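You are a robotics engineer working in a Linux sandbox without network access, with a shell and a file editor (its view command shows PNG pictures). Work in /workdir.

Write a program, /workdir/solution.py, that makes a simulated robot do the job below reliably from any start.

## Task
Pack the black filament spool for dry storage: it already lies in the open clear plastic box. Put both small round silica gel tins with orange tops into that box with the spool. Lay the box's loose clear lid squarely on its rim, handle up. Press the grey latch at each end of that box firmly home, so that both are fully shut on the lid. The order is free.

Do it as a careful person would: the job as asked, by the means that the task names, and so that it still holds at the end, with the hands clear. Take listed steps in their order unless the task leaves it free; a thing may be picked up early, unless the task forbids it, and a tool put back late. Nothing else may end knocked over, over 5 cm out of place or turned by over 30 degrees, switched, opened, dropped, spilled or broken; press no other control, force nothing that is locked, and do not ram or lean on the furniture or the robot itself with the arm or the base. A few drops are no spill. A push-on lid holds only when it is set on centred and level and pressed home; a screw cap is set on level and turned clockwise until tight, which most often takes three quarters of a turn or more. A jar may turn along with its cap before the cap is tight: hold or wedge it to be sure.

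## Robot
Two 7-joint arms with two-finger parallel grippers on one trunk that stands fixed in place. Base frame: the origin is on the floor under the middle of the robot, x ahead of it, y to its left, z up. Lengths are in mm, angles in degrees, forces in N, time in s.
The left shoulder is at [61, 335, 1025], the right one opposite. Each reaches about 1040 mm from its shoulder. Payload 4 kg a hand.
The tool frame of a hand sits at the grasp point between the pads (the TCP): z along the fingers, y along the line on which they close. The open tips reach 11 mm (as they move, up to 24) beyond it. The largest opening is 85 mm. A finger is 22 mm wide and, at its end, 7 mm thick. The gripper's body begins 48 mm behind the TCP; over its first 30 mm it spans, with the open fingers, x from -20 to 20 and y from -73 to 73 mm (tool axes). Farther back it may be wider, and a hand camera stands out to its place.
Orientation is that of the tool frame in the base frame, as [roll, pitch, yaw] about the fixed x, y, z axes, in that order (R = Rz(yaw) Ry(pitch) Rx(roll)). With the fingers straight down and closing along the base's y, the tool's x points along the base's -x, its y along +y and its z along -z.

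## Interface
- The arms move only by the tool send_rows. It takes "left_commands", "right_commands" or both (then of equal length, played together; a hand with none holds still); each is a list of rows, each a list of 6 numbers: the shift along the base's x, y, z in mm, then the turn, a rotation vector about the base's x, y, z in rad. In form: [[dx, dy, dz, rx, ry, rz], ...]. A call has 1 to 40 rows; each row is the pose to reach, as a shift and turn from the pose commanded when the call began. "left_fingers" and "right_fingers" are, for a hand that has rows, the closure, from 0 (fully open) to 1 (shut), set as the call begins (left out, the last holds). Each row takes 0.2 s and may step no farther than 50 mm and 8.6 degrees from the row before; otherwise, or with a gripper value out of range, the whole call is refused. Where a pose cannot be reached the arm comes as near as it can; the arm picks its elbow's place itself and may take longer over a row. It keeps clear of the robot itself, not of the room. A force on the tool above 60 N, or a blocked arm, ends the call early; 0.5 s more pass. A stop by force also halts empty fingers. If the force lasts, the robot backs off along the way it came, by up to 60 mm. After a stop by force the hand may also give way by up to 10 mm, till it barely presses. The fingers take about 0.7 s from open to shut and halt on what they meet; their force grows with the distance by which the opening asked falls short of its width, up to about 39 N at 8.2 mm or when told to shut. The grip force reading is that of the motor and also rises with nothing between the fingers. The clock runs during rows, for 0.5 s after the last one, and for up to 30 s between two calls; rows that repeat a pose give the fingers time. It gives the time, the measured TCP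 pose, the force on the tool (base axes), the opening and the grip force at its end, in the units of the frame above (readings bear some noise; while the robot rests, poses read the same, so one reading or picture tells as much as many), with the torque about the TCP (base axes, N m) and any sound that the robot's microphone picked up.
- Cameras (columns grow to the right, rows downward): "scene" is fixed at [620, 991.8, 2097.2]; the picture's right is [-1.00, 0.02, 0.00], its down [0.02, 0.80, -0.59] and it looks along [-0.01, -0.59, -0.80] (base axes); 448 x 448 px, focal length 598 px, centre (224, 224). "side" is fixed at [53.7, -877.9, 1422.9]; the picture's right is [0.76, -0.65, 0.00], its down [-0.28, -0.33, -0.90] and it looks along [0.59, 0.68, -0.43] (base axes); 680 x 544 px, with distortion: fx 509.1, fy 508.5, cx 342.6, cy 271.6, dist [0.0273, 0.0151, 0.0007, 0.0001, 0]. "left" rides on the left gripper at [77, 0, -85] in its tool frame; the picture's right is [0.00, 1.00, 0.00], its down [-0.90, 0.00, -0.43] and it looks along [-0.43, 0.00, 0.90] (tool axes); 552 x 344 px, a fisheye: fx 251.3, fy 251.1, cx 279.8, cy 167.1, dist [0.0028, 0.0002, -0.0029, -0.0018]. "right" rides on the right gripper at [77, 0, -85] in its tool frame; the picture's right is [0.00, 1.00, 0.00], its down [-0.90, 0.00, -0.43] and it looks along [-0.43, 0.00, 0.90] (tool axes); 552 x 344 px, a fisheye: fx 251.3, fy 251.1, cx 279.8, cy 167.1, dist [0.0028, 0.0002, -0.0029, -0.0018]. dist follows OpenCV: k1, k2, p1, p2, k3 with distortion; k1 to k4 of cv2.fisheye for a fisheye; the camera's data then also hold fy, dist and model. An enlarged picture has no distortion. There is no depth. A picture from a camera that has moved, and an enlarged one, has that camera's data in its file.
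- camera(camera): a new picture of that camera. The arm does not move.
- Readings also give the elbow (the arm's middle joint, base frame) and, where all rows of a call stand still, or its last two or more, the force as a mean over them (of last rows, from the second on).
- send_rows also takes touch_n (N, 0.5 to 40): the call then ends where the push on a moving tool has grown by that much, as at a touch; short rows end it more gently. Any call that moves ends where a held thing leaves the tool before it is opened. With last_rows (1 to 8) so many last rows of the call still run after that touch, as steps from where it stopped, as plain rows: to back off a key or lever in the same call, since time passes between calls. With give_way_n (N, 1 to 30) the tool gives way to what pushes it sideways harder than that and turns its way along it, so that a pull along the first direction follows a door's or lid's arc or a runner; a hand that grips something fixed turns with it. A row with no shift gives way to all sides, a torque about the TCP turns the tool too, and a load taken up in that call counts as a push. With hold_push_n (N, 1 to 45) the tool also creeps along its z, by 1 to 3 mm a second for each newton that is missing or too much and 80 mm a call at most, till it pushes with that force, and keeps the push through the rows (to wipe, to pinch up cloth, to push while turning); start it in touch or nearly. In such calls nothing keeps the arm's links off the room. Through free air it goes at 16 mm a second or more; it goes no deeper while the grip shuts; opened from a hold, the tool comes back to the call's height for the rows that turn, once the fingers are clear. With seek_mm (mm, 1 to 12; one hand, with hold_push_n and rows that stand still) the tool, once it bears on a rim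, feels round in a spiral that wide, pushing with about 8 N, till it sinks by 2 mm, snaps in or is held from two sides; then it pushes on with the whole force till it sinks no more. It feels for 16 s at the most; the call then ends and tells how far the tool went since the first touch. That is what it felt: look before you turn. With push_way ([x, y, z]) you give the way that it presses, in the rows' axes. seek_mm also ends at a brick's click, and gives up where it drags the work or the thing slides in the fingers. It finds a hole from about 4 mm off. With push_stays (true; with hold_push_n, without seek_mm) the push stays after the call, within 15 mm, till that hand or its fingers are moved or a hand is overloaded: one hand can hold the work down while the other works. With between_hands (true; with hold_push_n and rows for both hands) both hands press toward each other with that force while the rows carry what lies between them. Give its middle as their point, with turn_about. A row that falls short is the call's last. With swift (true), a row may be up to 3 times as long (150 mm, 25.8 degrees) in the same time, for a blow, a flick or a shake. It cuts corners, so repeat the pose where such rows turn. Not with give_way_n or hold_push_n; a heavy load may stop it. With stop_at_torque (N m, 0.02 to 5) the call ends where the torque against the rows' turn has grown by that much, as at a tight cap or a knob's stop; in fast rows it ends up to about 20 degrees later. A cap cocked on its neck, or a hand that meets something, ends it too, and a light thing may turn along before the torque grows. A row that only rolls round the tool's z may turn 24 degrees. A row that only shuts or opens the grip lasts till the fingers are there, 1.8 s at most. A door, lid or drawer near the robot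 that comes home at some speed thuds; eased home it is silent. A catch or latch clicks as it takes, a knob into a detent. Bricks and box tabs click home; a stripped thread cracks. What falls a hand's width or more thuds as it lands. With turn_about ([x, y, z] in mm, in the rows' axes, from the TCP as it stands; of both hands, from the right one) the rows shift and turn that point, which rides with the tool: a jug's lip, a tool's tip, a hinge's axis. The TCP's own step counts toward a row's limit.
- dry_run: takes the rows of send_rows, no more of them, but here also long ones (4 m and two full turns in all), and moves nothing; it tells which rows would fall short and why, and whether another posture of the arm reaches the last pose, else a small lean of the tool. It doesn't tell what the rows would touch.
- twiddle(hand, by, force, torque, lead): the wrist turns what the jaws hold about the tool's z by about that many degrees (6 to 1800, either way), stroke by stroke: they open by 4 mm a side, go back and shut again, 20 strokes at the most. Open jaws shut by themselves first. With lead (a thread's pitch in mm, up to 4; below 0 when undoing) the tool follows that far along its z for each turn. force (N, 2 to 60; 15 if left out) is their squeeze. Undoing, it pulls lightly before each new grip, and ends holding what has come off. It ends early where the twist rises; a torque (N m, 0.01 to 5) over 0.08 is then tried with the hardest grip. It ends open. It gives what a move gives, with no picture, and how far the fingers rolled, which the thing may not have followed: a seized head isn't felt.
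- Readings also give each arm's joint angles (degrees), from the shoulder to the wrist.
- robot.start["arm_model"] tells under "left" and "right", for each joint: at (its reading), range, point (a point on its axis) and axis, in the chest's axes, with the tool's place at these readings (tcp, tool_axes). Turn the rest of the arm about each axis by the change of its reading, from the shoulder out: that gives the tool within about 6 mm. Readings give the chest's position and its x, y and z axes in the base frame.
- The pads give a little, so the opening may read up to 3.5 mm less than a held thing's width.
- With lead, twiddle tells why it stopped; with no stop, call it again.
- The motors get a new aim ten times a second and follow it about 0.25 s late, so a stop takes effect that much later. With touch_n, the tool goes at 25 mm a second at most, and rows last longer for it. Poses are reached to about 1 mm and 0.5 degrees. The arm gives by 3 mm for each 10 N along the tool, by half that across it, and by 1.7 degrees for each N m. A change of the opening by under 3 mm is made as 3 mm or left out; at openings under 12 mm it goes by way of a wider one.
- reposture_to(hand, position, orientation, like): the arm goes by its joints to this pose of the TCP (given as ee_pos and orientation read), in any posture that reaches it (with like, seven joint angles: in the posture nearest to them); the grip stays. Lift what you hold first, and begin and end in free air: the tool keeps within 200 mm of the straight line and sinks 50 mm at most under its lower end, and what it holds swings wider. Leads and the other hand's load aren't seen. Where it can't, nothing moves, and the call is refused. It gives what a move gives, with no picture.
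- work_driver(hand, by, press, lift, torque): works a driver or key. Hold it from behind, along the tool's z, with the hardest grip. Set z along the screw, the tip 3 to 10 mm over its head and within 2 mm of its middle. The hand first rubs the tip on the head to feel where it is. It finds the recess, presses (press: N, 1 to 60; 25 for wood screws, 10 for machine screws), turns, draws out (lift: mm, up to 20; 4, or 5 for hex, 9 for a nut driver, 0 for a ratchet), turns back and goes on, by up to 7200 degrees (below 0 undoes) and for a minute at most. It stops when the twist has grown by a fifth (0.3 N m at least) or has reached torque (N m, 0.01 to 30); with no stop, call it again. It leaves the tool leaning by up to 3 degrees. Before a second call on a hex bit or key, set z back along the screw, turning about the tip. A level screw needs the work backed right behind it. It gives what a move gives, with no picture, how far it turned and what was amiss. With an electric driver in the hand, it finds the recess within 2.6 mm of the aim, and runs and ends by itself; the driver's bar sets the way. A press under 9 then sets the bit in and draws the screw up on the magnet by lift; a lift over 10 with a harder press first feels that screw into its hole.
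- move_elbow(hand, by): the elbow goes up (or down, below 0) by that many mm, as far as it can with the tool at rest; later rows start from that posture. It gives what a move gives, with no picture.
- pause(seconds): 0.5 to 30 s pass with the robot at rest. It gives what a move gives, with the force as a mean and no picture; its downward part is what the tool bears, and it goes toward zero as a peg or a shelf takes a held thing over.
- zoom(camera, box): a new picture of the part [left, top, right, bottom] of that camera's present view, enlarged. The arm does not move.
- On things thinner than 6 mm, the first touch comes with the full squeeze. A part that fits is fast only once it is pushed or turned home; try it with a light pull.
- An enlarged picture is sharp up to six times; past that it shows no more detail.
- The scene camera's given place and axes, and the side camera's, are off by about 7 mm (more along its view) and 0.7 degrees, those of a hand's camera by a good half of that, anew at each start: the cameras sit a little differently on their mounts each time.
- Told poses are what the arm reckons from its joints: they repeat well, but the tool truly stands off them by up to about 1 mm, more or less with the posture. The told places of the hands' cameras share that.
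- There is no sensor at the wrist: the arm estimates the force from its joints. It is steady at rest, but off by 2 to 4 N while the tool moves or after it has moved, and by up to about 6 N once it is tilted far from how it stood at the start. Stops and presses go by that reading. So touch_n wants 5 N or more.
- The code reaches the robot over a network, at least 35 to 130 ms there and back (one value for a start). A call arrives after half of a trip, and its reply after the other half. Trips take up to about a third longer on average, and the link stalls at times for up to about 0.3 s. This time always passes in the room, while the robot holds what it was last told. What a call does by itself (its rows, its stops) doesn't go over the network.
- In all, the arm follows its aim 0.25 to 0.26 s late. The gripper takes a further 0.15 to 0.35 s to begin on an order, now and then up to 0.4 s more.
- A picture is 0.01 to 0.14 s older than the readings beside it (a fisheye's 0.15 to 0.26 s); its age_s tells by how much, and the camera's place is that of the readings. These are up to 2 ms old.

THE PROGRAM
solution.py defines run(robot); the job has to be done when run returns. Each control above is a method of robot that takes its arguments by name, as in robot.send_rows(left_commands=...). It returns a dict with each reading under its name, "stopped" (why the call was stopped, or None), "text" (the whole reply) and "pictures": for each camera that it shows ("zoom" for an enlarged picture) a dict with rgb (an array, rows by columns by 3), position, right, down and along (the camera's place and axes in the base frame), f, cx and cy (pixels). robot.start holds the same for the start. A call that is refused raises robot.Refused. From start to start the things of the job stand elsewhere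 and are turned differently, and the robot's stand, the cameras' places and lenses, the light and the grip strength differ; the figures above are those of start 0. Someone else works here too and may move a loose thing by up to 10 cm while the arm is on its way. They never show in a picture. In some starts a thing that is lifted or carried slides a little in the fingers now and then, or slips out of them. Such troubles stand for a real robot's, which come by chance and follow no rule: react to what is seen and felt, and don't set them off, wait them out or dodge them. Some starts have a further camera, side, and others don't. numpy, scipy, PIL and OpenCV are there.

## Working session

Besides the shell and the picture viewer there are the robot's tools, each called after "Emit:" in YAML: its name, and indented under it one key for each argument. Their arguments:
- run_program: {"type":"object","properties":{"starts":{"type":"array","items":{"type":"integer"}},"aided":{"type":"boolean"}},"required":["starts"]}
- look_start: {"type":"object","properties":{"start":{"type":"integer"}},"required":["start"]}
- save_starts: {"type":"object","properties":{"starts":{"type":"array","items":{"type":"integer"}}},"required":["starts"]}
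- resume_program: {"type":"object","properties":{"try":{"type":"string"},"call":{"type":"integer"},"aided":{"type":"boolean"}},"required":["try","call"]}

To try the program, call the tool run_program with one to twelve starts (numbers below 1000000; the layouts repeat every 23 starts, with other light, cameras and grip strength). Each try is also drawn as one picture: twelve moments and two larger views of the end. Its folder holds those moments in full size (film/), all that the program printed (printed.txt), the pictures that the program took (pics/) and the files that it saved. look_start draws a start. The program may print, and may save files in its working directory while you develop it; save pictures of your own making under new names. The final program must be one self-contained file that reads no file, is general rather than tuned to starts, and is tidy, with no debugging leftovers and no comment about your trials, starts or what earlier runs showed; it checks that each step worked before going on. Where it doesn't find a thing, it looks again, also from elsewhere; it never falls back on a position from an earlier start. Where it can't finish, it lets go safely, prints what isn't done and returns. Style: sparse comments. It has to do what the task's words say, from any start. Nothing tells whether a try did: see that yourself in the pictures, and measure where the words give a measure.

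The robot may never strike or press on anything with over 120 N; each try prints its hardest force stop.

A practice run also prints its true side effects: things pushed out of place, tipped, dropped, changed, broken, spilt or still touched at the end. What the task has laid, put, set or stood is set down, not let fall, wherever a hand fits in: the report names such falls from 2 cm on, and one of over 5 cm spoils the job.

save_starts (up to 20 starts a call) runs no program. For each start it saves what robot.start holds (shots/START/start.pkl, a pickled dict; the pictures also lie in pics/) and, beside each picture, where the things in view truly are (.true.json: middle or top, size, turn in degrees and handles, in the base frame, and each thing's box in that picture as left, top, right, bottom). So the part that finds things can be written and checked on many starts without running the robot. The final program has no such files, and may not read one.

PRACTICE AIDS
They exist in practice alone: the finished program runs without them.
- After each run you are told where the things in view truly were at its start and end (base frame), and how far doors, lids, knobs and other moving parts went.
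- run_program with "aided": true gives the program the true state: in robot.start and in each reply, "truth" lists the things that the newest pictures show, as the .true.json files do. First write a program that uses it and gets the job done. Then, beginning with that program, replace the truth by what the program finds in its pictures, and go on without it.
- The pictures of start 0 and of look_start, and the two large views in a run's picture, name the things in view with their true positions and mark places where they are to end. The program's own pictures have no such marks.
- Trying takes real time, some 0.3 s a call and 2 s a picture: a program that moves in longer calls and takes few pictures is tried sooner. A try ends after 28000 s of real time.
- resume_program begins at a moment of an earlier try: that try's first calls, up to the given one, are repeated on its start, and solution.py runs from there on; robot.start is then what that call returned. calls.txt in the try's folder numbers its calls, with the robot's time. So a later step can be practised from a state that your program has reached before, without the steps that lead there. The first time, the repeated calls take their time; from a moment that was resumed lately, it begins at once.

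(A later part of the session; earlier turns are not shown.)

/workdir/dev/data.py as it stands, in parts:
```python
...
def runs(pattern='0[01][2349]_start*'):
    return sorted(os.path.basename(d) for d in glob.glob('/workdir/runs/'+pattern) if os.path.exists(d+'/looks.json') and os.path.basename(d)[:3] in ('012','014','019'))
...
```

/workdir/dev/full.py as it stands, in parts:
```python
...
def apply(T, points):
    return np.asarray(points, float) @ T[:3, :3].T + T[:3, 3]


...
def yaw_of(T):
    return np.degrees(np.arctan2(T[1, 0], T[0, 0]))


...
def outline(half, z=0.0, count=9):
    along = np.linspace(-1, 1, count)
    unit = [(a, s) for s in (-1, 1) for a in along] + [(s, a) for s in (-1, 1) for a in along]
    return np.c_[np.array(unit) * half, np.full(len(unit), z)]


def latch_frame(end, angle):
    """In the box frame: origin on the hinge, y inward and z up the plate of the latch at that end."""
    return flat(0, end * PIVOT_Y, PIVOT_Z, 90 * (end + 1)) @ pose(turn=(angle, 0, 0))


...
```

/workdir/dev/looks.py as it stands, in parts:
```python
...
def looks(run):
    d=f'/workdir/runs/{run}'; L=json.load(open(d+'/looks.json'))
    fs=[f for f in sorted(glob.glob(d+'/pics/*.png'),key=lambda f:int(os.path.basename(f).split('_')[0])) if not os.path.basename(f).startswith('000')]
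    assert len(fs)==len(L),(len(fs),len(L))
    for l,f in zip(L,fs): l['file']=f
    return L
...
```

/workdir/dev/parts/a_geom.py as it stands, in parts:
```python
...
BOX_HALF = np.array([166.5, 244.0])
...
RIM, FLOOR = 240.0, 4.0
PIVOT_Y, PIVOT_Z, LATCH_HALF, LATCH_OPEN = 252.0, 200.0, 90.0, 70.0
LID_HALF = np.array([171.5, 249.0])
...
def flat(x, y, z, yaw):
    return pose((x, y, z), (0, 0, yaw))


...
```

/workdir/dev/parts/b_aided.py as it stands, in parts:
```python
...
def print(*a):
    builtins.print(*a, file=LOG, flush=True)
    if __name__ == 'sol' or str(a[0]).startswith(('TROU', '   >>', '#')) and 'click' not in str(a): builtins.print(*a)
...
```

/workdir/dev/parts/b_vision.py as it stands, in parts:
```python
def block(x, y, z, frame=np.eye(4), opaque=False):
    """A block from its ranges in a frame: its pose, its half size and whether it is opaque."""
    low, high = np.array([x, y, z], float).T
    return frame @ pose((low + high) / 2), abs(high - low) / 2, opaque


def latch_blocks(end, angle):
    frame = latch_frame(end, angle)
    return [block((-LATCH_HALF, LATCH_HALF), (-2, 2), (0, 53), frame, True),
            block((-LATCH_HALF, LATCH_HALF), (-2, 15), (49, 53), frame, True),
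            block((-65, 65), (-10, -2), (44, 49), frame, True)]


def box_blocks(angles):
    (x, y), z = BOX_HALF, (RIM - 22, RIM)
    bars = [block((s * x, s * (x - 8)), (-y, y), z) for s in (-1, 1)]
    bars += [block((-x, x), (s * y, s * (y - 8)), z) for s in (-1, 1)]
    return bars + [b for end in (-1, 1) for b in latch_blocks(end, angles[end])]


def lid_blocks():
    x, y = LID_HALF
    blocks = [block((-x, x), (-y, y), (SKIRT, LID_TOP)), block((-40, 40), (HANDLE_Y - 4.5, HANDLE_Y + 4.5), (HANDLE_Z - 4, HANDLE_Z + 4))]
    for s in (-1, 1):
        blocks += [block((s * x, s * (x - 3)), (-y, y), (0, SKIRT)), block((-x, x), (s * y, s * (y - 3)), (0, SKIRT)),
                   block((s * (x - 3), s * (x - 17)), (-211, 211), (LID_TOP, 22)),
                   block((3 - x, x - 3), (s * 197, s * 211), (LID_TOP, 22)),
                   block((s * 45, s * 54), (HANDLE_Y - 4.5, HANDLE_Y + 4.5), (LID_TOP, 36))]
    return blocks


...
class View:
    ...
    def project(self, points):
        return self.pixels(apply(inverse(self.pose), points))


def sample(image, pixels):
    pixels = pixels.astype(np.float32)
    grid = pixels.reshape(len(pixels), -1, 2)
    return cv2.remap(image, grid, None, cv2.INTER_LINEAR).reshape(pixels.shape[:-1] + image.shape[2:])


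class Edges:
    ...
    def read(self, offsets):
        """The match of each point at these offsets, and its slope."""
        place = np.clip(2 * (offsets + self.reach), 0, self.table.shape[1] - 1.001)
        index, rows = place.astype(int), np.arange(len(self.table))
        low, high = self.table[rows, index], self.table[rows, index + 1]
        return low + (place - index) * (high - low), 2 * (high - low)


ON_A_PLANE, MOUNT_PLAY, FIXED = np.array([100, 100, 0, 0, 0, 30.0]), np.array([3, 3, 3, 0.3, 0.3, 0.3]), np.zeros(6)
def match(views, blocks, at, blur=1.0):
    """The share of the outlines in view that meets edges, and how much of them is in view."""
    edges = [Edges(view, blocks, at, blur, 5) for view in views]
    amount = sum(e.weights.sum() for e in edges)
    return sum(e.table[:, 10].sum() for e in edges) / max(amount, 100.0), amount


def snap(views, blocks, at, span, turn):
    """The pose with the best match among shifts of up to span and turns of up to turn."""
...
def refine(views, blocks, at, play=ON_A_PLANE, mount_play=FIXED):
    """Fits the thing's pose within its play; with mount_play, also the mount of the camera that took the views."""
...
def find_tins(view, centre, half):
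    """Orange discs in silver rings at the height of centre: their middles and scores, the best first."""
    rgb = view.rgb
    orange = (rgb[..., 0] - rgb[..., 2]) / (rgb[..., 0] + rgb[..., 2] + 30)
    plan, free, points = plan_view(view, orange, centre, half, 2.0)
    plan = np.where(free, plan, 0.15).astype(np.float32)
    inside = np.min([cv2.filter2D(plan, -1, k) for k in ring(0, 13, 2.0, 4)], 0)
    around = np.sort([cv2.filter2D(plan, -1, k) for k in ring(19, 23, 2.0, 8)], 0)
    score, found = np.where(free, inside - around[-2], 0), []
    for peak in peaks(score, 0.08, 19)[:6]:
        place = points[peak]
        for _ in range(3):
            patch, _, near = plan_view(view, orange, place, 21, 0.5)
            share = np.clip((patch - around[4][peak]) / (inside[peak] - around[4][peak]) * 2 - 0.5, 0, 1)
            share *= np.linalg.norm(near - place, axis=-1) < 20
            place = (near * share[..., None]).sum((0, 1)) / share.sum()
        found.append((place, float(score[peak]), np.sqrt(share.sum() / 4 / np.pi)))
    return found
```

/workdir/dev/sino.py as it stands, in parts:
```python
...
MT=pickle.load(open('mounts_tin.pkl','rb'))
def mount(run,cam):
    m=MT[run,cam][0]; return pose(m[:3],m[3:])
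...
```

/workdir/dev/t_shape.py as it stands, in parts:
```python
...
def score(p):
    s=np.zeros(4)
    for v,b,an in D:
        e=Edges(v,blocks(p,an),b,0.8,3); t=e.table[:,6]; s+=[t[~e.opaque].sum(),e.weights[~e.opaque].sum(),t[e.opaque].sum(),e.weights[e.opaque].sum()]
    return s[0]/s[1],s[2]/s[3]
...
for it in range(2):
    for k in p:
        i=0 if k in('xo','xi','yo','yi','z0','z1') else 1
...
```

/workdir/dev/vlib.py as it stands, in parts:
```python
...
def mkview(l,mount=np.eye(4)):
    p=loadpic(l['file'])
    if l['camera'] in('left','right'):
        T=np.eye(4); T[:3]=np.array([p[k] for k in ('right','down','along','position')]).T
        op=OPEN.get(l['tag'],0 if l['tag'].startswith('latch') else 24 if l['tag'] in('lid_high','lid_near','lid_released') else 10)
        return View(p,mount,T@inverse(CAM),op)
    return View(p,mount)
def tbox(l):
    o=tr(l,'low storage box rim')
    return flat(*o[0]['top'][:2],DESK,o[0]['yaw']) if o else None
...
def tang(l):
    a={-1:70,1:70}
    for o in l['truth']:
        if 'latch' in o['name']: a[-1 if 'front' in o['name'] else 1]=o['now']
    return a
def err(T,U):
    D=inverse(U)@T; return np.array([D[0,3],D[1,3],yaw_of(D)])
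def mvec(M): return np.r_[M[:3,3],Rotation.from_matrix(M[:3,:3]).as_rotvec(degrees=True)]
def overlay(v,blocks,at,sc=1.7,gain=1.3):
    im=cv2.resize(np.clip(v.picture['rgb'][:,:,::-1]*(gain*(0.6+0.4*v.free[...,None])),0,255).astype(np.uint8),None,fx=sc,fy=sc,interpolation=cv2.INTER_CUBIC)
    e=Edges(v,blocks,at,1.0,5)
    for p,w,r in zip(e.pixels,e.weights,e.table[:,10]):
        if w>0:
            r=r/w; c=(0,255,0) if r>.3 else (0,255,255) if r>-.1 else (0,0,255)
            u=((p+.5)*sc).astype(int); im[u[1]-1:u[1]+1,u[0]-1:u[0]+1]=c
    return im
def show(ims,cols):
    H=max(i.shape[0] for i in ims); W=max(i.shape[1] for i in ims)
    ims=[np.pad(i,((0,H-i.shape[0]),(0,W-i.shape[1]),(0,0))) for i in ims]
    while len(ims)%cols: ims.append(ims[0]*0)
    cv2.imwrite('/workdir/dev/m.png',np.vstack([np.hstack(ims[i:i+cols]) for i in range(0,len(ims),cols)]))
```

```bash
cd /workdir/dev; sed -i 's/^p=dict(.*/p=dict(xo=165.5,xi=156.5,yo=242.6,yi=234.4,z0=234,z1=239,h=85,y0=-3,y1=0,l0=-2,l1=53,lip=16,tab=-10)/; s/    for k in p:/    for k in ("h","y1","y0","lip"):/' t_shape.py; python3 t_shape.py
cat > t_latchpic.py <<'E'
from sino import *
ims=[]
for run in ('019_start2','019_start8','019_start12'):
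    for l in looks(run):
        if l['camera']=='left' and l['tag'] in('latch_high','latch_shut_high','latch_shut','latch_near'):
            v=mkview(l,mount(run,'left')); b=tbox(l); an=tang(l)
            if b is None: continue
            F=b@latch_frame(1,an[1]); U=np.arange(-110,110,.5); W=np.arange(-15,70,.5)
            P=np.stack(np.broadcast_arrays(U[None,:],0 if an[1]>30 else -2,W[::-1,None]),-1)
            im=sample(v.picture['rgb'],v.project(apply(F,P)))[:,:,::-1].copy()
            for u in range(-100,101,10):
                for w in range(-10,70,10): im[int((70-w)*2)-1,int((u+110)*2)]=(0,255,0)
            ims.append(im)
show(ims,4)
E
python3 t_latchpic.py
```

```text
46
(0.5197215636505614, 0.6580677965907376)
h [0.628, 0.648, 0.658, 0.657, 0.645] 85
y1 [0.656, 0.657, 0.658, 0.658, 0.656] 0
y0 [0.655, 0.657, 0.658, 0.656, 0.652] -3
lip [0.65, 0.657, 0.658, 0.654, 0.646] 16
h [0.645, 0.653, 0.658, 0.659, 0.655] 85.6
y1 [0.659, 0.659, 0.659, 0.658, 0.656] -1.2
y0 [0.658, 0.659, 0.659, 0.659, 0.657] -3.0
lip [0.657, 0.659, 0.659, 0.658, 0.654] 16.0
{'xo': 165.5, 'xi': 156.5, 'yo': 242.6, 'yi': 234.4, 'z0': 234, 'z1': 239, 'h': 85.6, 'y0': -3.0, 'y1': -1.2, 'l0': -2, 'l1': 53, 'lip': 16.0, 'tab': -10}
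```

View /workdir/dev/m.png

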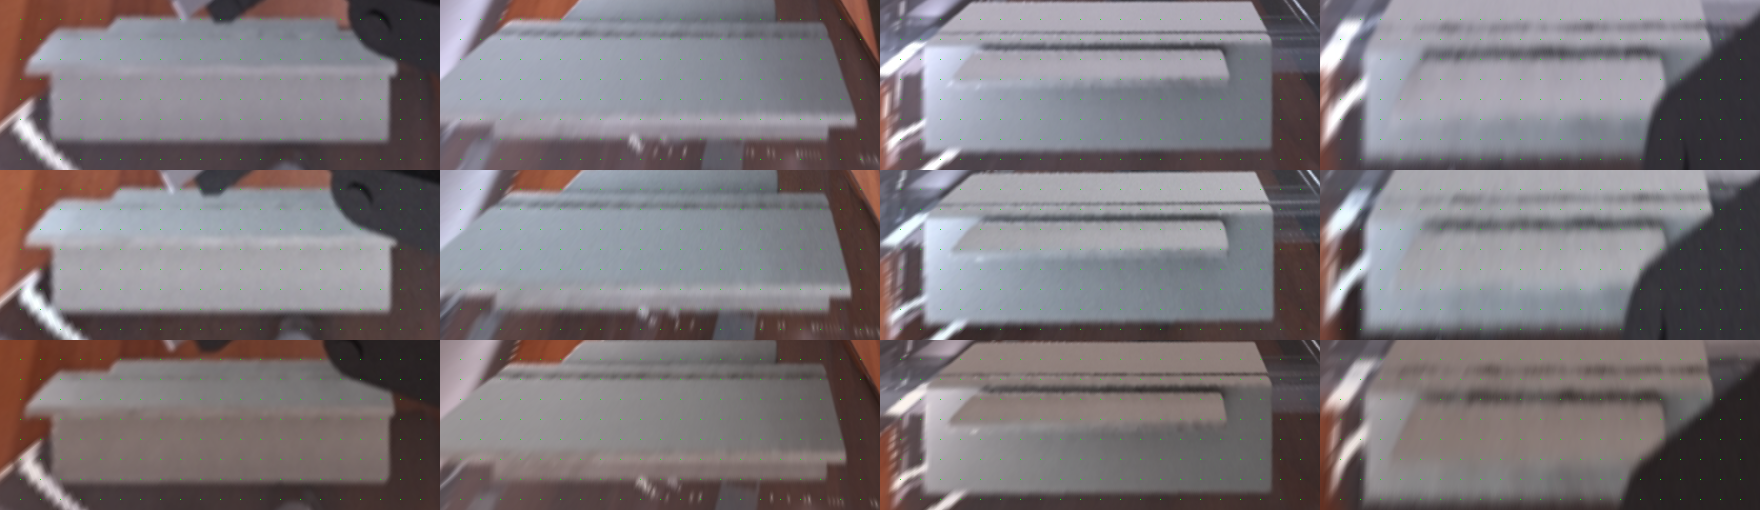

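```bash
cd /workdir/dev; python3 - <<'E'
import re
s=open('parts/b_vision.py').read()
a=s.index('def latch_blocks'); b=s.index('def lid_blocks')
s=s[:a]+'''def latch_blocks(end, angle):
    frame = latch_frame(end, angle)
    return [block((-LATCH_HALF, LATCH_HALF), (-3, 1), (-2, 53), frame, True),
            block((-LATCH_HALF, LATCH_HALF), (-3, 16), (49, 53), frame, True),
            block((-60, 60), (-12, -3), (44, 48), frame, True)]


def box_blocks(angles):
    (x, y), z = BOX_HALF - 1.2, (RIM - 6, RIM - 1)
    bars = [block((s * x, s * (x - 8.5)), (-y, y), z) for s in (-1, 1)]
    bars += [block((-x, x), (s * y, s * (y - 8.5)), z) for s in (-1, 1)]
    return bars + [b for end in (-1, 1) for b in latch_blocks(end, angles[end])]


'''+s[b:]
s=s.replace("found.append((place, float(score[peak]), np.sqrt(share.sum() / 4 / np.pi)))","found.append((place, float(score[peak])))")
open('parts/b_vision.py','w').write(s)
s=open('parts/a_geom.py').read().replace('252.0, 200.0, 90.0, 70.0','252.0, 200.0, 85.5, 70.0'); open('parts/a_geom.py','w').write(s)
E
cat > t_v1.py <<'E'
from sino import *
E=[]
for run in runs():
    L=looks(run)
    for cam in ('left','right'):
        ls=[l for l in L if l['tag']=='box' and l['camera']==cam]
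        if not ls: continue
        t=time.time(); V=[mkview(l) for l in ls]; B=tbox(ls[0]); bl=box_blocks({-1:70,1:70})
        at=snap(V,bl,B@flat(8,-7,0,1.5),15,3); a0=refine(V,bl,at); at=refine(V,bl,a0,mount_play=MOUNT_PLAY); at=refine(V,bl,at,mount_play=MOUNT_PLAY)
        dm=mvec(V[0].mount)-MT[run,cam][0] if (run,cam) in MT else np.zeros(6)
        print(run,cam,err(a0,B),err(at,B),dm,np.round(match(V,bl,at)[0],2),round(time.time()-t,1)); E.append([cam=='left',*err(at,B),*dm])
E=np.array(E)
for k in (1,0): print(E[E[:,0]==k,1:].mean(0),E[E[:,0]==k,1:].std(0))
E
python3 t_v1.py
```

```text
012_start1 left [3.73 2.33 0.06] [-2.67  2.03  0.1 ] [-6.84  6.86 -1.73  0.59  0.29  0.02] 0.6 0.4
012_start1 right [-0.74  8.8  -0.03] [ 0.66  0.59 -0.24] [ 0.59 -2.05  3.41 -0.04 -0.13  0.14] 0.67 0.4
012_start2 left [-3.48 -2.86 -0.1 ] [-2.78  1.41  0.02] [-0.1   2.87 -3.65 -0.09 -0.19  0.14] 0.62 0.4
012_start2 right [ 0.61 -1.74 -0.07] [-1.28 -0.78 -0.14] [-0.63 -1.26 -0.46 -0.18 -0.02  0.12] 0.66 0.4
012_start3 left [ 4.18 -0.24 -0.33] [-0.16 -0.08 -0.32] [-1.59  1.81 -0.39  0.22  0.13  0.31] 0.65 0.4
012_start3 right [ 0.9  -1.3  -0.15] [ 2.99 -2.04  0.12] [ 1.29 -0.99 -3.09 -0.02  0.16 -0.14] 0.62 0.4
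012_start4 left [-1.82  1.6  -0.08] [-1.09  1.44 -0.3 ] [-4.08 -1.56  1.2  -0.24 -0.01  0.15] 0.65 0.4
012_start5 left [-8.31  3.83  0.08] [ 0.68 -0.26  0.08] [-1.02 -2.1   0.1  -0.16  0.09 -0.15] 0.69 0.4
012_start5 right [ 3.3  -3.54 -0.45] [0.65 0.53 0.01] [ 0.05 -3.68  0.93 -0.29 -0.11 -0.15] 0.64 0.4
012_start6 left [ 1.7   2.71 -0.09] [-0.47  0.33 -0.19] [-1.44 -0.   -1.03 -0.03  0.08  0.17] 0.67 0.3
012_start6 right [ 1.12 -2.09  0.58] [ 6.48 -3.2   0.31] [ 8.7   2.56  2.48  0.19 -0.43 -0.03] 0.3 0.4
014_start10 left [3.87 0.87 0.05] [-1.04  2.36 -0.01] [-0.31  1.93 -2.34  0.11 -0.24 -0.02] 0.67 0.3
014_start10 right [0.58 1.82 0.49] [-1.53  3.91  0.69] [-5.51  0.97  1.01  0.36  0.08 -0.58] 0.66 0.4
014_start11 left [-1.93  3.   -0.66] [-0.6   2.18 -0.39] [-0.92  1.58  0.91  0.07 -0.22  0.3 ] 0.71 0.4
014_start12 left [ 3.11  4.17 -0.05] [ 0.37  2.2  -0.12] [-0.63  0.07  0.7   0.01 -0.24  0.19] 0.69 0.4
014_start12 right [-1.08 -4.24 -0.5 ] [ 2.09 -0.5  -0.4 ] [ 0.87 -5.89 -0.66 -0.57  0.02  0.16] 0.61 0.3
014_start13 left [-0.99 -6.09 -0.54] [ 0.37 -1.59 -0.31] [-1.17  2.76 -0.06  0.4   0.21  0.21] 0.63 0.3
014_start13 right [ 3.2  -2.31 -0.02] [ 0.2  -0.19 -0.11] [ 0.25 -0.98  2.63  0.06 -0.08  0.13] 0.63 0.3
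014_start14 left [ 4.46 -0.73  0.08] [2.81 0.22 0.33] [ 1.76 -0.79  1.78  0.03 -0.04 -0.12] 0.72 0.4
014_start7 left [ 0.27 -0.43  0.33] [ 0.62 -1.01  0.1 ] [-0.71 -0.32  0.59  0.11  0.05 -0.15] 0.68 0.4
014_start7 right [-6.34  4.39 -0.13] [-1.05  2.09  0.07] [-3.59 -1.58  1.41 -0.09  0.06 -0.15] 0.64 0.4
014_start8 left [-5.17  1.23 -0.9 ] [-4.74  5.76 -0.69] [-10.04   4.53  -3.43   0.2    0.33   0.53] 0.56 0.4
014_start8 right [ 1.77  1.84 -0.5 ] [ 2.   -0.83 -0.12] [-4.67 -1.69 -5.75 -0.14  0.59 -0.08] 0.61 0.4
014_start9 left [-2.89 -2.47  0.38] [-4.02  3.24  0.18] [-7.31  3.05  1.78  0.24  0.35 -0.37] 0.66 0.3
019_start11 left [-2.33  2.96 -0.5 ] [-0.77  1.32 -0.32] [-0.25 -1.05  0.48 -0.12 -0.09  0.46] 0.69 0.3
019_start12 left [ 3.42  4.22 -0.07] [ 1.08  3.33 -0.14] [ 1.34 -0.96  1.74 -0.04 -0.52  0.14] 0.7 0.3
019_start12 right [-1.08 -4.24 -0.5 ] [ 1.8  -0.31 -0.32] [-0.27 -5.74 -1.3  -0.53  0.1   0.03] 0.61 0.3
019_start14 left [ 4.25 -0.47  0.05] [2.87 0.01 0.21] [ 0.66 -0.59  5.31  0.01 -0.09  0.02] 0.74 0.4
019_start2 left [-2.88 -2.36 -0.18] [-3.    0.56 -0.2 ] [ 0.24  2.97 -3.01 -0.02 -0.06  0.32] 0.63 0.4
019_start2 right [ 0.71 -1.99 -0.12] [-1.05  0.11  0.01] [-1.23  0.14 -1.6  -0.04  0.04 -0.05] 0.65 0.3
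019_start8 left [-5.62  0.81 -0.86] [-5.21  4.69 -0.49] [-10.49   4.87  -3.8    0.16   0.45   0.37] 0.55 0.4
019_start8 right [ 1.77  1.84 -0.5 ] [ 2.31 -0.86 -0.34] [-3.91 -1.43 -3.3  -0.02  0.51  0.21] 0.62 0.4
019_start9 left [-3.36 -2.19  0.37] [-0.44  0.55  0.29] [-2.38 -2.26 -0.89 -0.18  0.08 -0.3 ] 0.71 0.3
[-0.91  1.43 -0.11 -2.26  1.18 -0.29  0.06  0.02  0.11] [2.18 1.8  0.27 3.5  2.47 2.22 0.2  0.23 0.24]
[ 1.1  -0.11 -0.03 -0.62 -1.66 -0.33 -0.1   0.06 -0.03] [2.14 1.69 0.28 3.46 2.29 2.57 0.25 0.25 0.2 ]
```

```bash
cd /workdir/dev; cat > t_v2.py <<'E'
from sino import *
E=[]
for run in runs():
    L=looks(run)
    for cam in ('left','right'):
        ls=[l for l in L if l['tag']=='box' and l['camera']==cam]
        if not ls or (run,cam) not in MT: continue
        t=time.time(); V=[mkview(l,mount(run,cam)) for l in ls]; B=tbox(ls[0]); bl=box_blocks({-1:70,1:70})
        m0=match(V,bl,B)[0]; a0=refine(V,bl,B); at=refine(V,bl,B,mount_play=MOUNT_PLAY); at=refine(V,bl,at,mount_play=MOUNT_PLAY)
        dm=mvec(V[0].mount)-MT[run,cam][0]
        print(run,cam,err(a0,B),err(at,B),dm,round(m0,2),np.round(match(V,bl,at)[0],2)); E.append([cam=='left',*err(a0,B),*err(at,B),*dm])
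E=np.array(E)
for k in (1,0): print(E[E[:,0]==k,1:].mean(0),E[E[:,0]==k,1:].std(0))
E
python3 t_v2.py
```

```text
012_start1 left [-0.94 -0.59  0.12] [-2.    2.38  0.09] [-6.21  5.21 -1.32  0.46  0.18  0.05] 0.59 0.61
012_start1 right [ 0.02 -0.66 -0.  ] [ 1.01  0.51 -0.35] [ 1.14 -1.43  3.67  0.06 -0.15  0.25] 0.6 0.67
012_start2 left [0. 0. 0.] [-0.82  3.28  0.04] [-0.32 -0.25 -2.66 -0.19 -0.33  0.14] 0.63 0.62
012_start2 right [-0.81 -0.94  0.  ] [-1.41 -0.87 -0.01] [-0.75 -1.16 -0.39 -0.17 -0.   -0.  ] 0.62 0.66
012_start3 left [ 0.  0. -0.] [-0.26 -0.07 -0.34] [-1.95  2.6  -0.27  0.31  0.19  0.33] 0.65 0.65
012_start3 right [ 0.   -1.62  0.  ] [ 3.39 -1.98 -0.01] [ 0.77 -1.44 -3.74 -0.    0.17 -0.01] 0.56 0.61
012_start4 left [ 0.05 -1.36 -0.15] [ 0.1   0.52 -0.22] [-3.38 -2.32  0.85 -0.23  0.01  0.08] 0.64 0.66
012_start5 left [ 0.  0. -0.] [1.02 0.31 0.22] [-2.29 -2.15  0.84 -0.11  0.18 -0.26] 0.69 0.69
012_start5 right [-0.83 -0.72 -0.15] [ 0.6   0.73 -0.  ] [-0.03 -3.42  1.14 -0.23 -0.11 -0.16] 0.61 0.64
012_start6 left [-0.8 -0.  -0. ] [-0.7  -0.04 -0.13] [-2.24  1.3  -0.7   0.11  0.17  0.21] 0.66 0.67
012_start6 right [ 8.36 -0.88  1.37] [ 6.53 -3.29  0.3 ] [ 8.59  2.65  2.64  0.22 -0.41 -0.05] 0.23 0.3
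014_start10 left [0. 0. 0.] [-1.33  1.27 -0.14] [ 0.92  2.45 -1.25  0.18 -0.25  0.08] 0.64 0.67
014_start10 right [-0.89 -0.56  0.14] [-1.14  3.98  0.71] [-5.22  1.04  1.02  0.4   0.07 -0.58] 0.64 0.66
014_start11 left [-0.14 -0.02 -0.07] [-0.4   1.76 -0.38] [-2.7  -0.22  1.08 -0.08 -0.02  0.28] 0.68 0.71
014_start12 left [0. 0. 0.] [ 0.52  2.4  -0.11] [-0.05 -0.14  0.75  0.02 -0.28  0.18] 0.68 0.69
014_start12 right [ 0.17 -0.31 -0.25] [ 2.28 -0.12 -0.36] [ 0.8  -6.61 -1.   -0.63  0.02  0.12] 0.6 0.61
014_start13 left [ 0.34 -0.95 -0.09] [ 0.31 -1.79 -0.22] [-1.6   2.38 -0.04  0.37  0.29  0.16] 0.62 0.63
014_start13 right [-0.   -1.22 -0.  ] [ 0.03  1.19 -0.  ] [-0.46  0.36  1.92  0.29 -0.15  0.07] 0.59 0.62
014_start14 left [3.35 1.14 0.22] [2.8  0.08 0.34] [ 1.5  -0.85  1.84  0.03  0.   -0.11] 0.61 0.72
014_start7 left [-0.24 -1.88 -0.12] [ 0.55 -0.72  0.05] [-0.   -0.31  0.94  0.11 -0.05 -0.11] 0.67 0.68
014_start7 right [-0.24 -0.52 -0.22] [-0.98  1.98  0.12] [-3.18 -1.83  1.45 -0.12  0.03 -0.17] 0.6 0.64
014_start8 left [-6.38  0.99 -0.87] [-0.52  1.78 -0.3 ] [-0.39 -1.23 -7.   -0.35 -0.16  0.3 ] 0.39 0.52
014_start8 right [-1.23 -0.34 -0.41] [ 2.07 -0.91 -0.05] [-4.68 -1.5  -5.74 -0.12  0.6  -0.14] 0.47 0.61
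014_start9 left [-1.76  0.12 -0.15] [-3.89  2.66  0.2 ] [-7.02  2.56  1.78  0.22  0.38 -0.34] 0.63 0.66
019_start11 left [-0.88  0.98  0.03] [-0.44  1.37 -0.24] [-0.6  -2.45  0.19 -0.28 -0.07  0.38] 0.68 0.69
019_start12 left [0. 0. 0.] [0.68 2.47 0.03] [-1.11  0.08  1.38  0.02 -0.21  0.  ] 0.68 0.7
019_start12 right [ 0.2  -0.4  -0.28] [ 1.93  0.07 -0.38] [ 0.9  -5.68 -1.23 -0.52 -0.03  0.06] 0.59 0.61
019_start14 left [ 3.48 -0.07  0.12] [ 2.75 -0.18  0.42] [ 0.38 -0.95  5.55  0.   -0.   -0.1 ] 0.45 0.74
019_start2 left [0. 0. 0.] [-1.72 -0.54 -0.03] [ 1.77  3.55 -0.5   0.27 -0.06  0.12] 0.63 0.63
019_start2 right [-0.87 -0.83 -0.11] [-1.23 -0.63 -0.25] [ 0.72 -1.81 -0.64 -0.26 -0.14  0.2 ] 0.64 0.66
019_start8 left [-6.67  0.41 -0.85] [-1.3   1.72 -0.2 ] [-1.46  0.13 -6.31 -0.25 -0.08  0.17] 0.39 0.52
019_start8 right [-0.06 -1.51 -0.06] [ 2.21 -0.79 -0.32] [-4.04 -1.22 -3.26 -0.01  0.52  0.16] 0.56 0.62
019_start9 left [-1.98 -0.14 -0.01] [-0.4   0.5   0.46] [-2.64 -2.19 -0.83 -0.16  0.13 -0.43] 0.65 0.71
[-0.63 -0.07 -0.09 -0.25  0.96 -0.02 -1.47  0.36 -0.28  0.02  0.    0.06] [2.35 0.71 0.27 1.48 1.31 0.24 2.21 2.1  2.67 0.22 0.19 0.22]
[ 0.29 -0.81  0.    1.18 -0.01 -0.05 -0.42 -1.7  -0.32 -0.08  0.03 -0.02] [2.37 0.41 0.42 2.17 1.74 0.3  3.42 2.39 2.6  0.28 0.26 0.21]
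```

```bash
cd /workdir/dev; cat > t_v3.py <<'E'
from sino import *
ims=[]
for run,cam in (('014_start8','left'),('012_start6','right'),('019_start14','left')):
    ls=[l for l in looks(run) if l['tag']=='box' and l['camera']==cam]; bl=box_blocks({-1:70,1:70})
    for l in ls:
        v=mkview(l,mount(run,cam)); B=tbox(l); at=snap([v],bl,B,15,3); print(run,B[:2,3],yaw_of(B),round(match([v],bl,B)[0],2),err(at,B),round(match([v],bl,at)[0],2),v.picture['age_s'])
        ims.append(overlay(v,bl,B,1.15))
show(ims,3)
E
python3 t_v3.py
```

```text
014_start8 [750. 150.] 0.0 -0.01 [-9.  3.  0.] 0.48 0.214
014_start8 [750. 150.] 0.0 0.54 [-3.  0.  0.] 0.5 0.22
014_start8 [750. 150.] 0.0 0.52 [-3.  0.  0.] 0.57 0.237
012_start6 [750. 100.] 0.0 0.15 [12.  0.  0.] 0.27 0.241
012_start6 [750. 100.] 0.0 0.34 [3. 0. 0.] 0.36 0.245
012_start6 [750. 100.] 0.0 0.22 [3. 0. 0.] 0.22 0.219
019_start14 [495. 566.] 45.00000000000001 0.56 [ 3.  0. -0.] 0.68 0.237
019_start14 [495. 566.] 45.00000000000001 0.46 [ 3.  0. -0.] 0.61 0.225
019_start14 [495. 566.] 45.00000000000001 0.34 [6. 0. 1.] 0.47 0.219
```

View /workdir/dev/m.png

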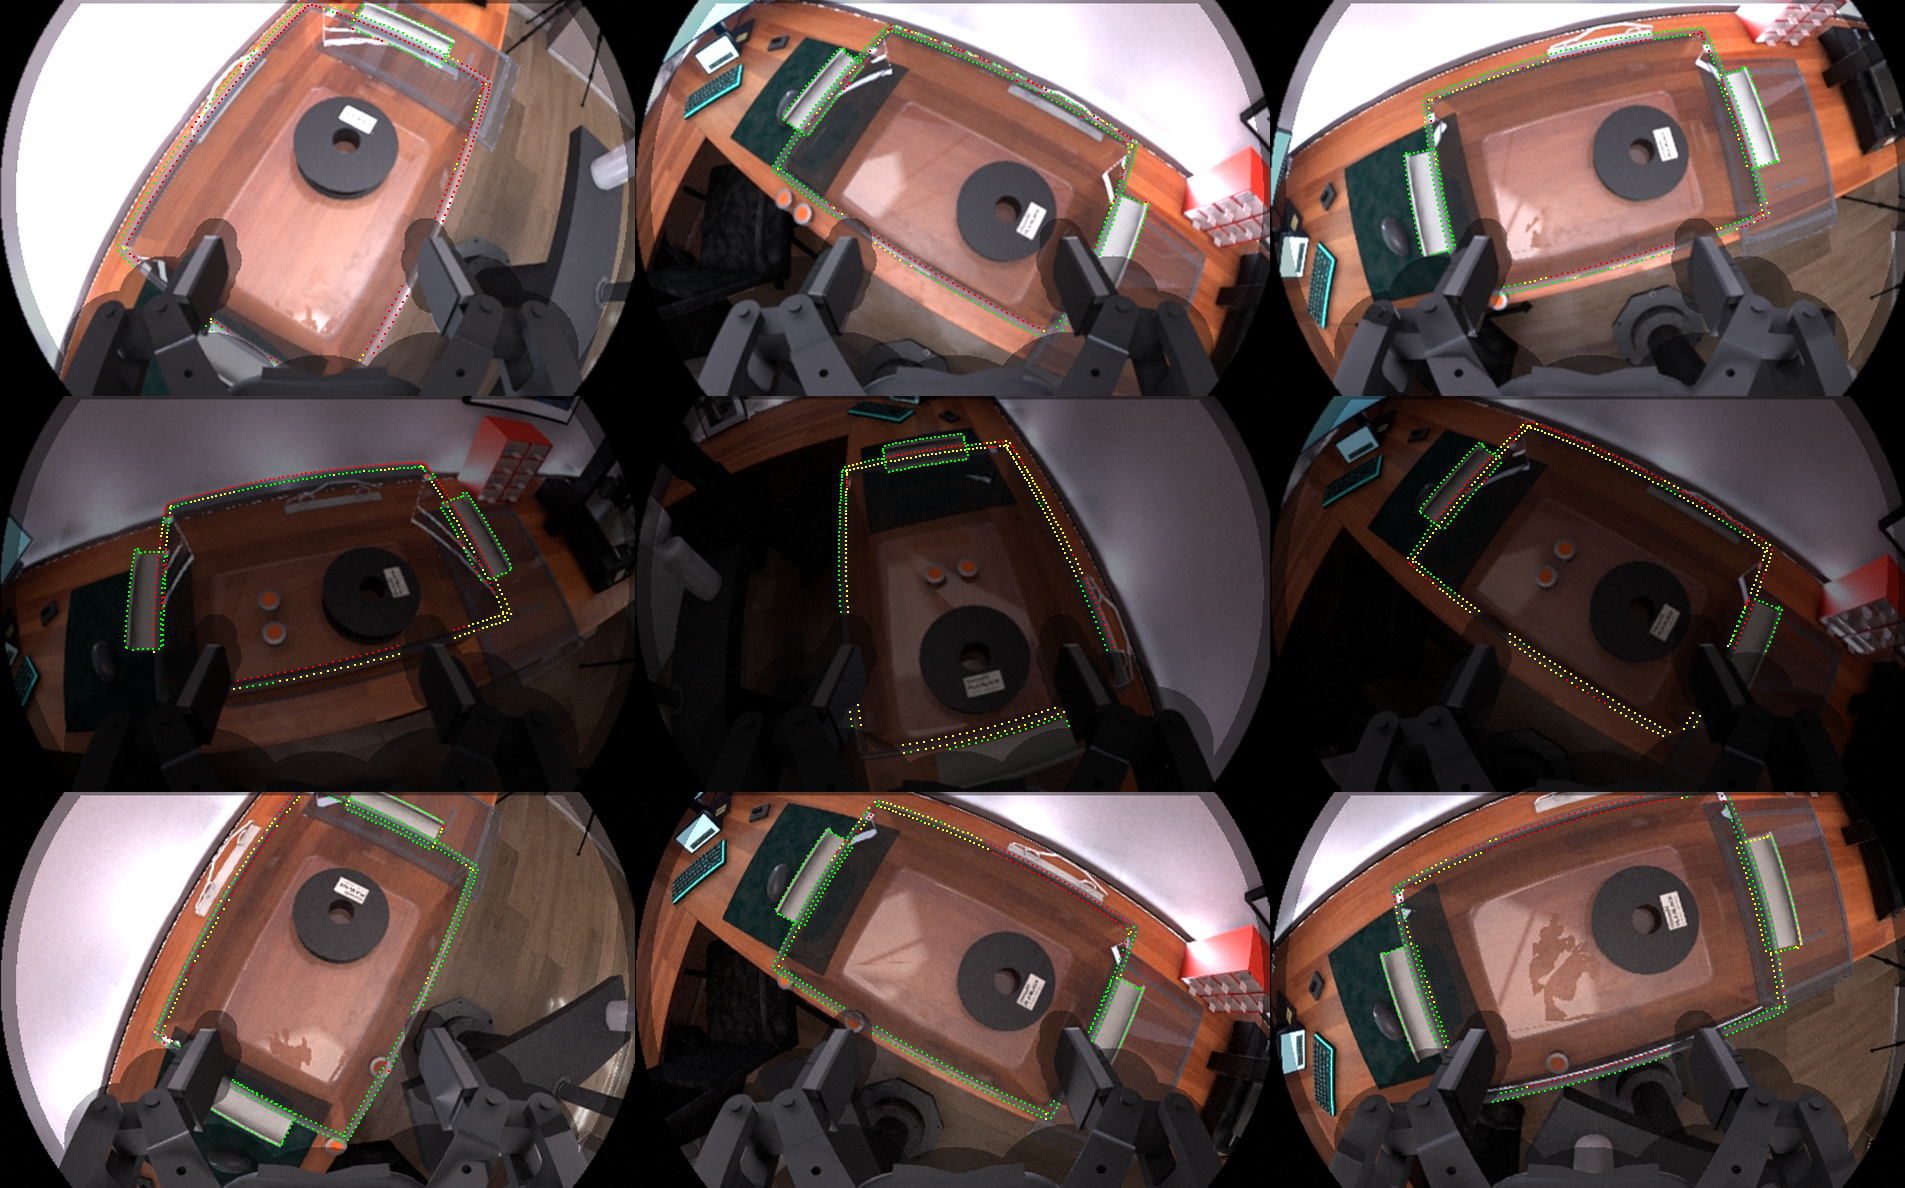

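```bash
cd /workdir/dev; cat > t_grey.py <<'E'
from sino import *
for run in runs():
    if run[:3]=='019': continue
    for cam in ('left','right'):
        ls=[l for l in looks(run) if l['tag']=='box' and l['camera']==cam]
        if not ls or (run,cam) not in MT: continue
        o=[]
        for l in ls[::2]:
            v=mkview(l,mount(run,cam)); B=tbox(l)
            P=apply(B,outline(BOX_HALF-5.5,RIM-2,41)); Q=apply(B,outline(BOX_HALF+6,RIM-2,41)); px=v.project(P)[None]; ok=sample(v.free,px)[0]>0
            a=sample(v.rgb,px)[0][ok]; b=sample(v.rgb,v.project(Q)[None])[0][ok]
            # a = (1-al) b + al G
            best=min(((np.abs((a-(1-al)*b)-np.median(a-(1-al)*b,0)).mean(),al) for al in np.arange(.3,1.01,.05)))[1]
            G=np.median(a-(1-best)*b,0)/best
            m=np.median(v.rgb[v.free>0],0); mean=v.rgb[v.free>0].mean()
            o.append('al %.2f G %s med %s mean %d ratio %.2f %.2f'%(best,G.round(),m.round(),mean,G.mean()/m.mean(),G.mean()/mean))
        print(run[4:],cam[0],' | '.join(o))
E
python3 t_grey.py
```

```text
start1 l al 0.70 G [114. 107. 116.] med [126.  82.  74.] mean 119 ratio 1.19 0.94 | al 0.70 G [84. 78. 86.] med [95. 59. 50.] mean 82 ratio 1.21 0.99
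start1 r al 0.60 G [ 89.  91. 108.] med [141.  92.  83.] mean 122 ratio 0.91 0.78 | al 0.80 G [80. 69. 75.] med [102.  66.  55.] mean 86 ratio 1.00 0.86
start2 l al 0.65 G [ 99.  96. 112.] med [134.  92.  86.] mean 129 ratio 0.99 0.79 | al 0.70 G [84. 81. 91.] med [105.  69.  63.] mean 95 ratio 1.09 0.89
start2 r al 0.60 G [ 96.  95. 116.] med [147.  99.  89.] mean 128 ratio 0.92 0.80 | al 0.70 G [77. 71. 77.] med [105.  70.  60.] mean 90 ratio 0.96 0.83
start3 l al 0.65 G [110. 100. 104.] med [124.  78.  66.] mean 113 ratio 1.17 0.92 | al 0.70 G [87. 77. 80.] med [99. 59. 47.] mean 82 ratio 1.19 0.98
start3 r al 0.55 G [114. 107. 120.] med [155. 100.  86.] mean 129 ratio 1.00 0.88 | al 0.75 G [97. 77. 80.] med [115.  71.  56.] mean 92 ratio 1.05 0.91
start4 l al 0.85 G [116.  95. 100.] med [124.  85.  75.] mean 120 ratio 1.09 0.86 | al 0.75 G [95. 86. 95.] med [99. 64. 56.] mean 82 ratio 1.26 1.11
start5 l al 0.70 G [111. 106. 115.] med [117.  79.  70.] mean 110 ratio 1.25 1.00 | al 0.70 G [82. 75. 81.] med [96. 60. 49.] mean 83 ratio 1.16 0.96
start5 r al 0.60 G [ 97.  96. 112.] med [136.  88.  79.] mean 118 ratio 1.01 0.86 | al 0.75 G [75. 65. 72.] med [93. 60. 50.] mean 79 ratio 1.04 0.89
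start6 l al 0.70 G [109.  98. 102.] med [123.  79.  69.] mean 114 ratio 1.14 0.90 | al 0.70 G [85. 77. 81.] med [97. 61. 50.] mean 84 ratio 1.17 0.96
start6 r al 0.50 G [21. 24. 30.] med [44. 26. 22.] mean 37 ratio 0.81 0.66 | al 0.75 G [24. 20. 22.] med [32. 18. 14.] mean 27 ratio 1.02 0.81
start10 l al 0.70 G [111. 107. 116.] med [125.  89.  78.] mean 119 ratio 1.14 0.93 | al 0.70 G [89. 90. 98.] med [96. 67. 57.] mean 88 ratio 1.26 1.05
start10 r al 0.65 G [102.  98. 105.] med [135.  89.  76.] mean 114 ratio 1.02 0.89 | al 0.75 G [87. 76. 80.] med [104.  68.  53.] mean 86 ratio 1.08 0.94
start11 l al 0.75 G [100.  79.  84.] med [101.  65.  55.] mean 96 ratio 1.19 0.91 | al 0.75 G [82. 70. 74.] med [84. 53. 45.] mean 69 ratio 1.24 1.08
start12 l al 0.65 G [99. 88. 93.] med [109.  68.  58.] mean 101 ratio 1.19 0.92 | al 0.65 G [74. 66. 71.] med [89. 53. 43.] mean 76 ratio 1.13 0.92
start12 r al 0.45 G [ 78.  84. 106.] med [149.  97.  89.] mean 128 ratio 0.80 0.70 | al 0.75 G [77. 67. 74.] med [102.  65.  55.] mean 86 ratio 0.98 0.83
start13 l al 0.65 G [106.  92.  93.] med [128.  78.  63.] mean 110 ratio 1.08 0.88 | al 0.70 G [86. 73. 73.] med [102.  60.  46.] mean 83 ratio 1.11 0.93
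start13 r al 0.60 G [97. 91. 99.] med [151.  95.  78.] mean 123 ratio 0.88 0.77 | al 0.75 G [84. 65. 67.] med [105.  65.  52.] mean 83 ratio 0.97 0.86
start14 l al 0.80 G [97. 89. 94.] med [108.  75.  64.] mean 109 ratio 1.13 0.85 | al 0.85 G [75. 71. 75.] med [77. 53. 45.] mean 67 ratio 1.26 1.09
start7 l al 0.70 G [100.  96. 100.] med [115.  79.  69.] mean 110 ratio 1.12 0.89 | al 0.75 G [86. 77. 81.] med [93. 62. 50.] mean 82 ratio 1.19 0.99
start7 r al 0.60 G [81. 78. 85.] med [123.  78.  64.] mean 102 ratio 0.92 0.80 | al 0.75 G [79. 70. 70.] med [100.  62.  47.] mean 81 ratio 1.05 0.90
start8 l al 0.70 G [140. 127. 137.] med [145. 101.  93.] mean 137 ratio 1.19 0.98 | al 0.70 G [106. 102. 113.] med [115.  79.  70.] mean 103 ratio 1.22 1.03
start8 r al 0.45 G [107. 108. 125.] med [148.  98.  87.] mean 125 ratio 1.02 0.91 | al 0.70 G [108.  91.  97.] med [126.  83.  70.] mean 104 ratio 1.06 0.94
start9 l al 0.80 G [120. 102. 104.] med [117.  82.  71.] mean 117 ratio 1.21 0.93 | al 0.75 G [85. 82. 87.] med [88. 59. 50.] mean 76 ratio 1.29 1.11
```

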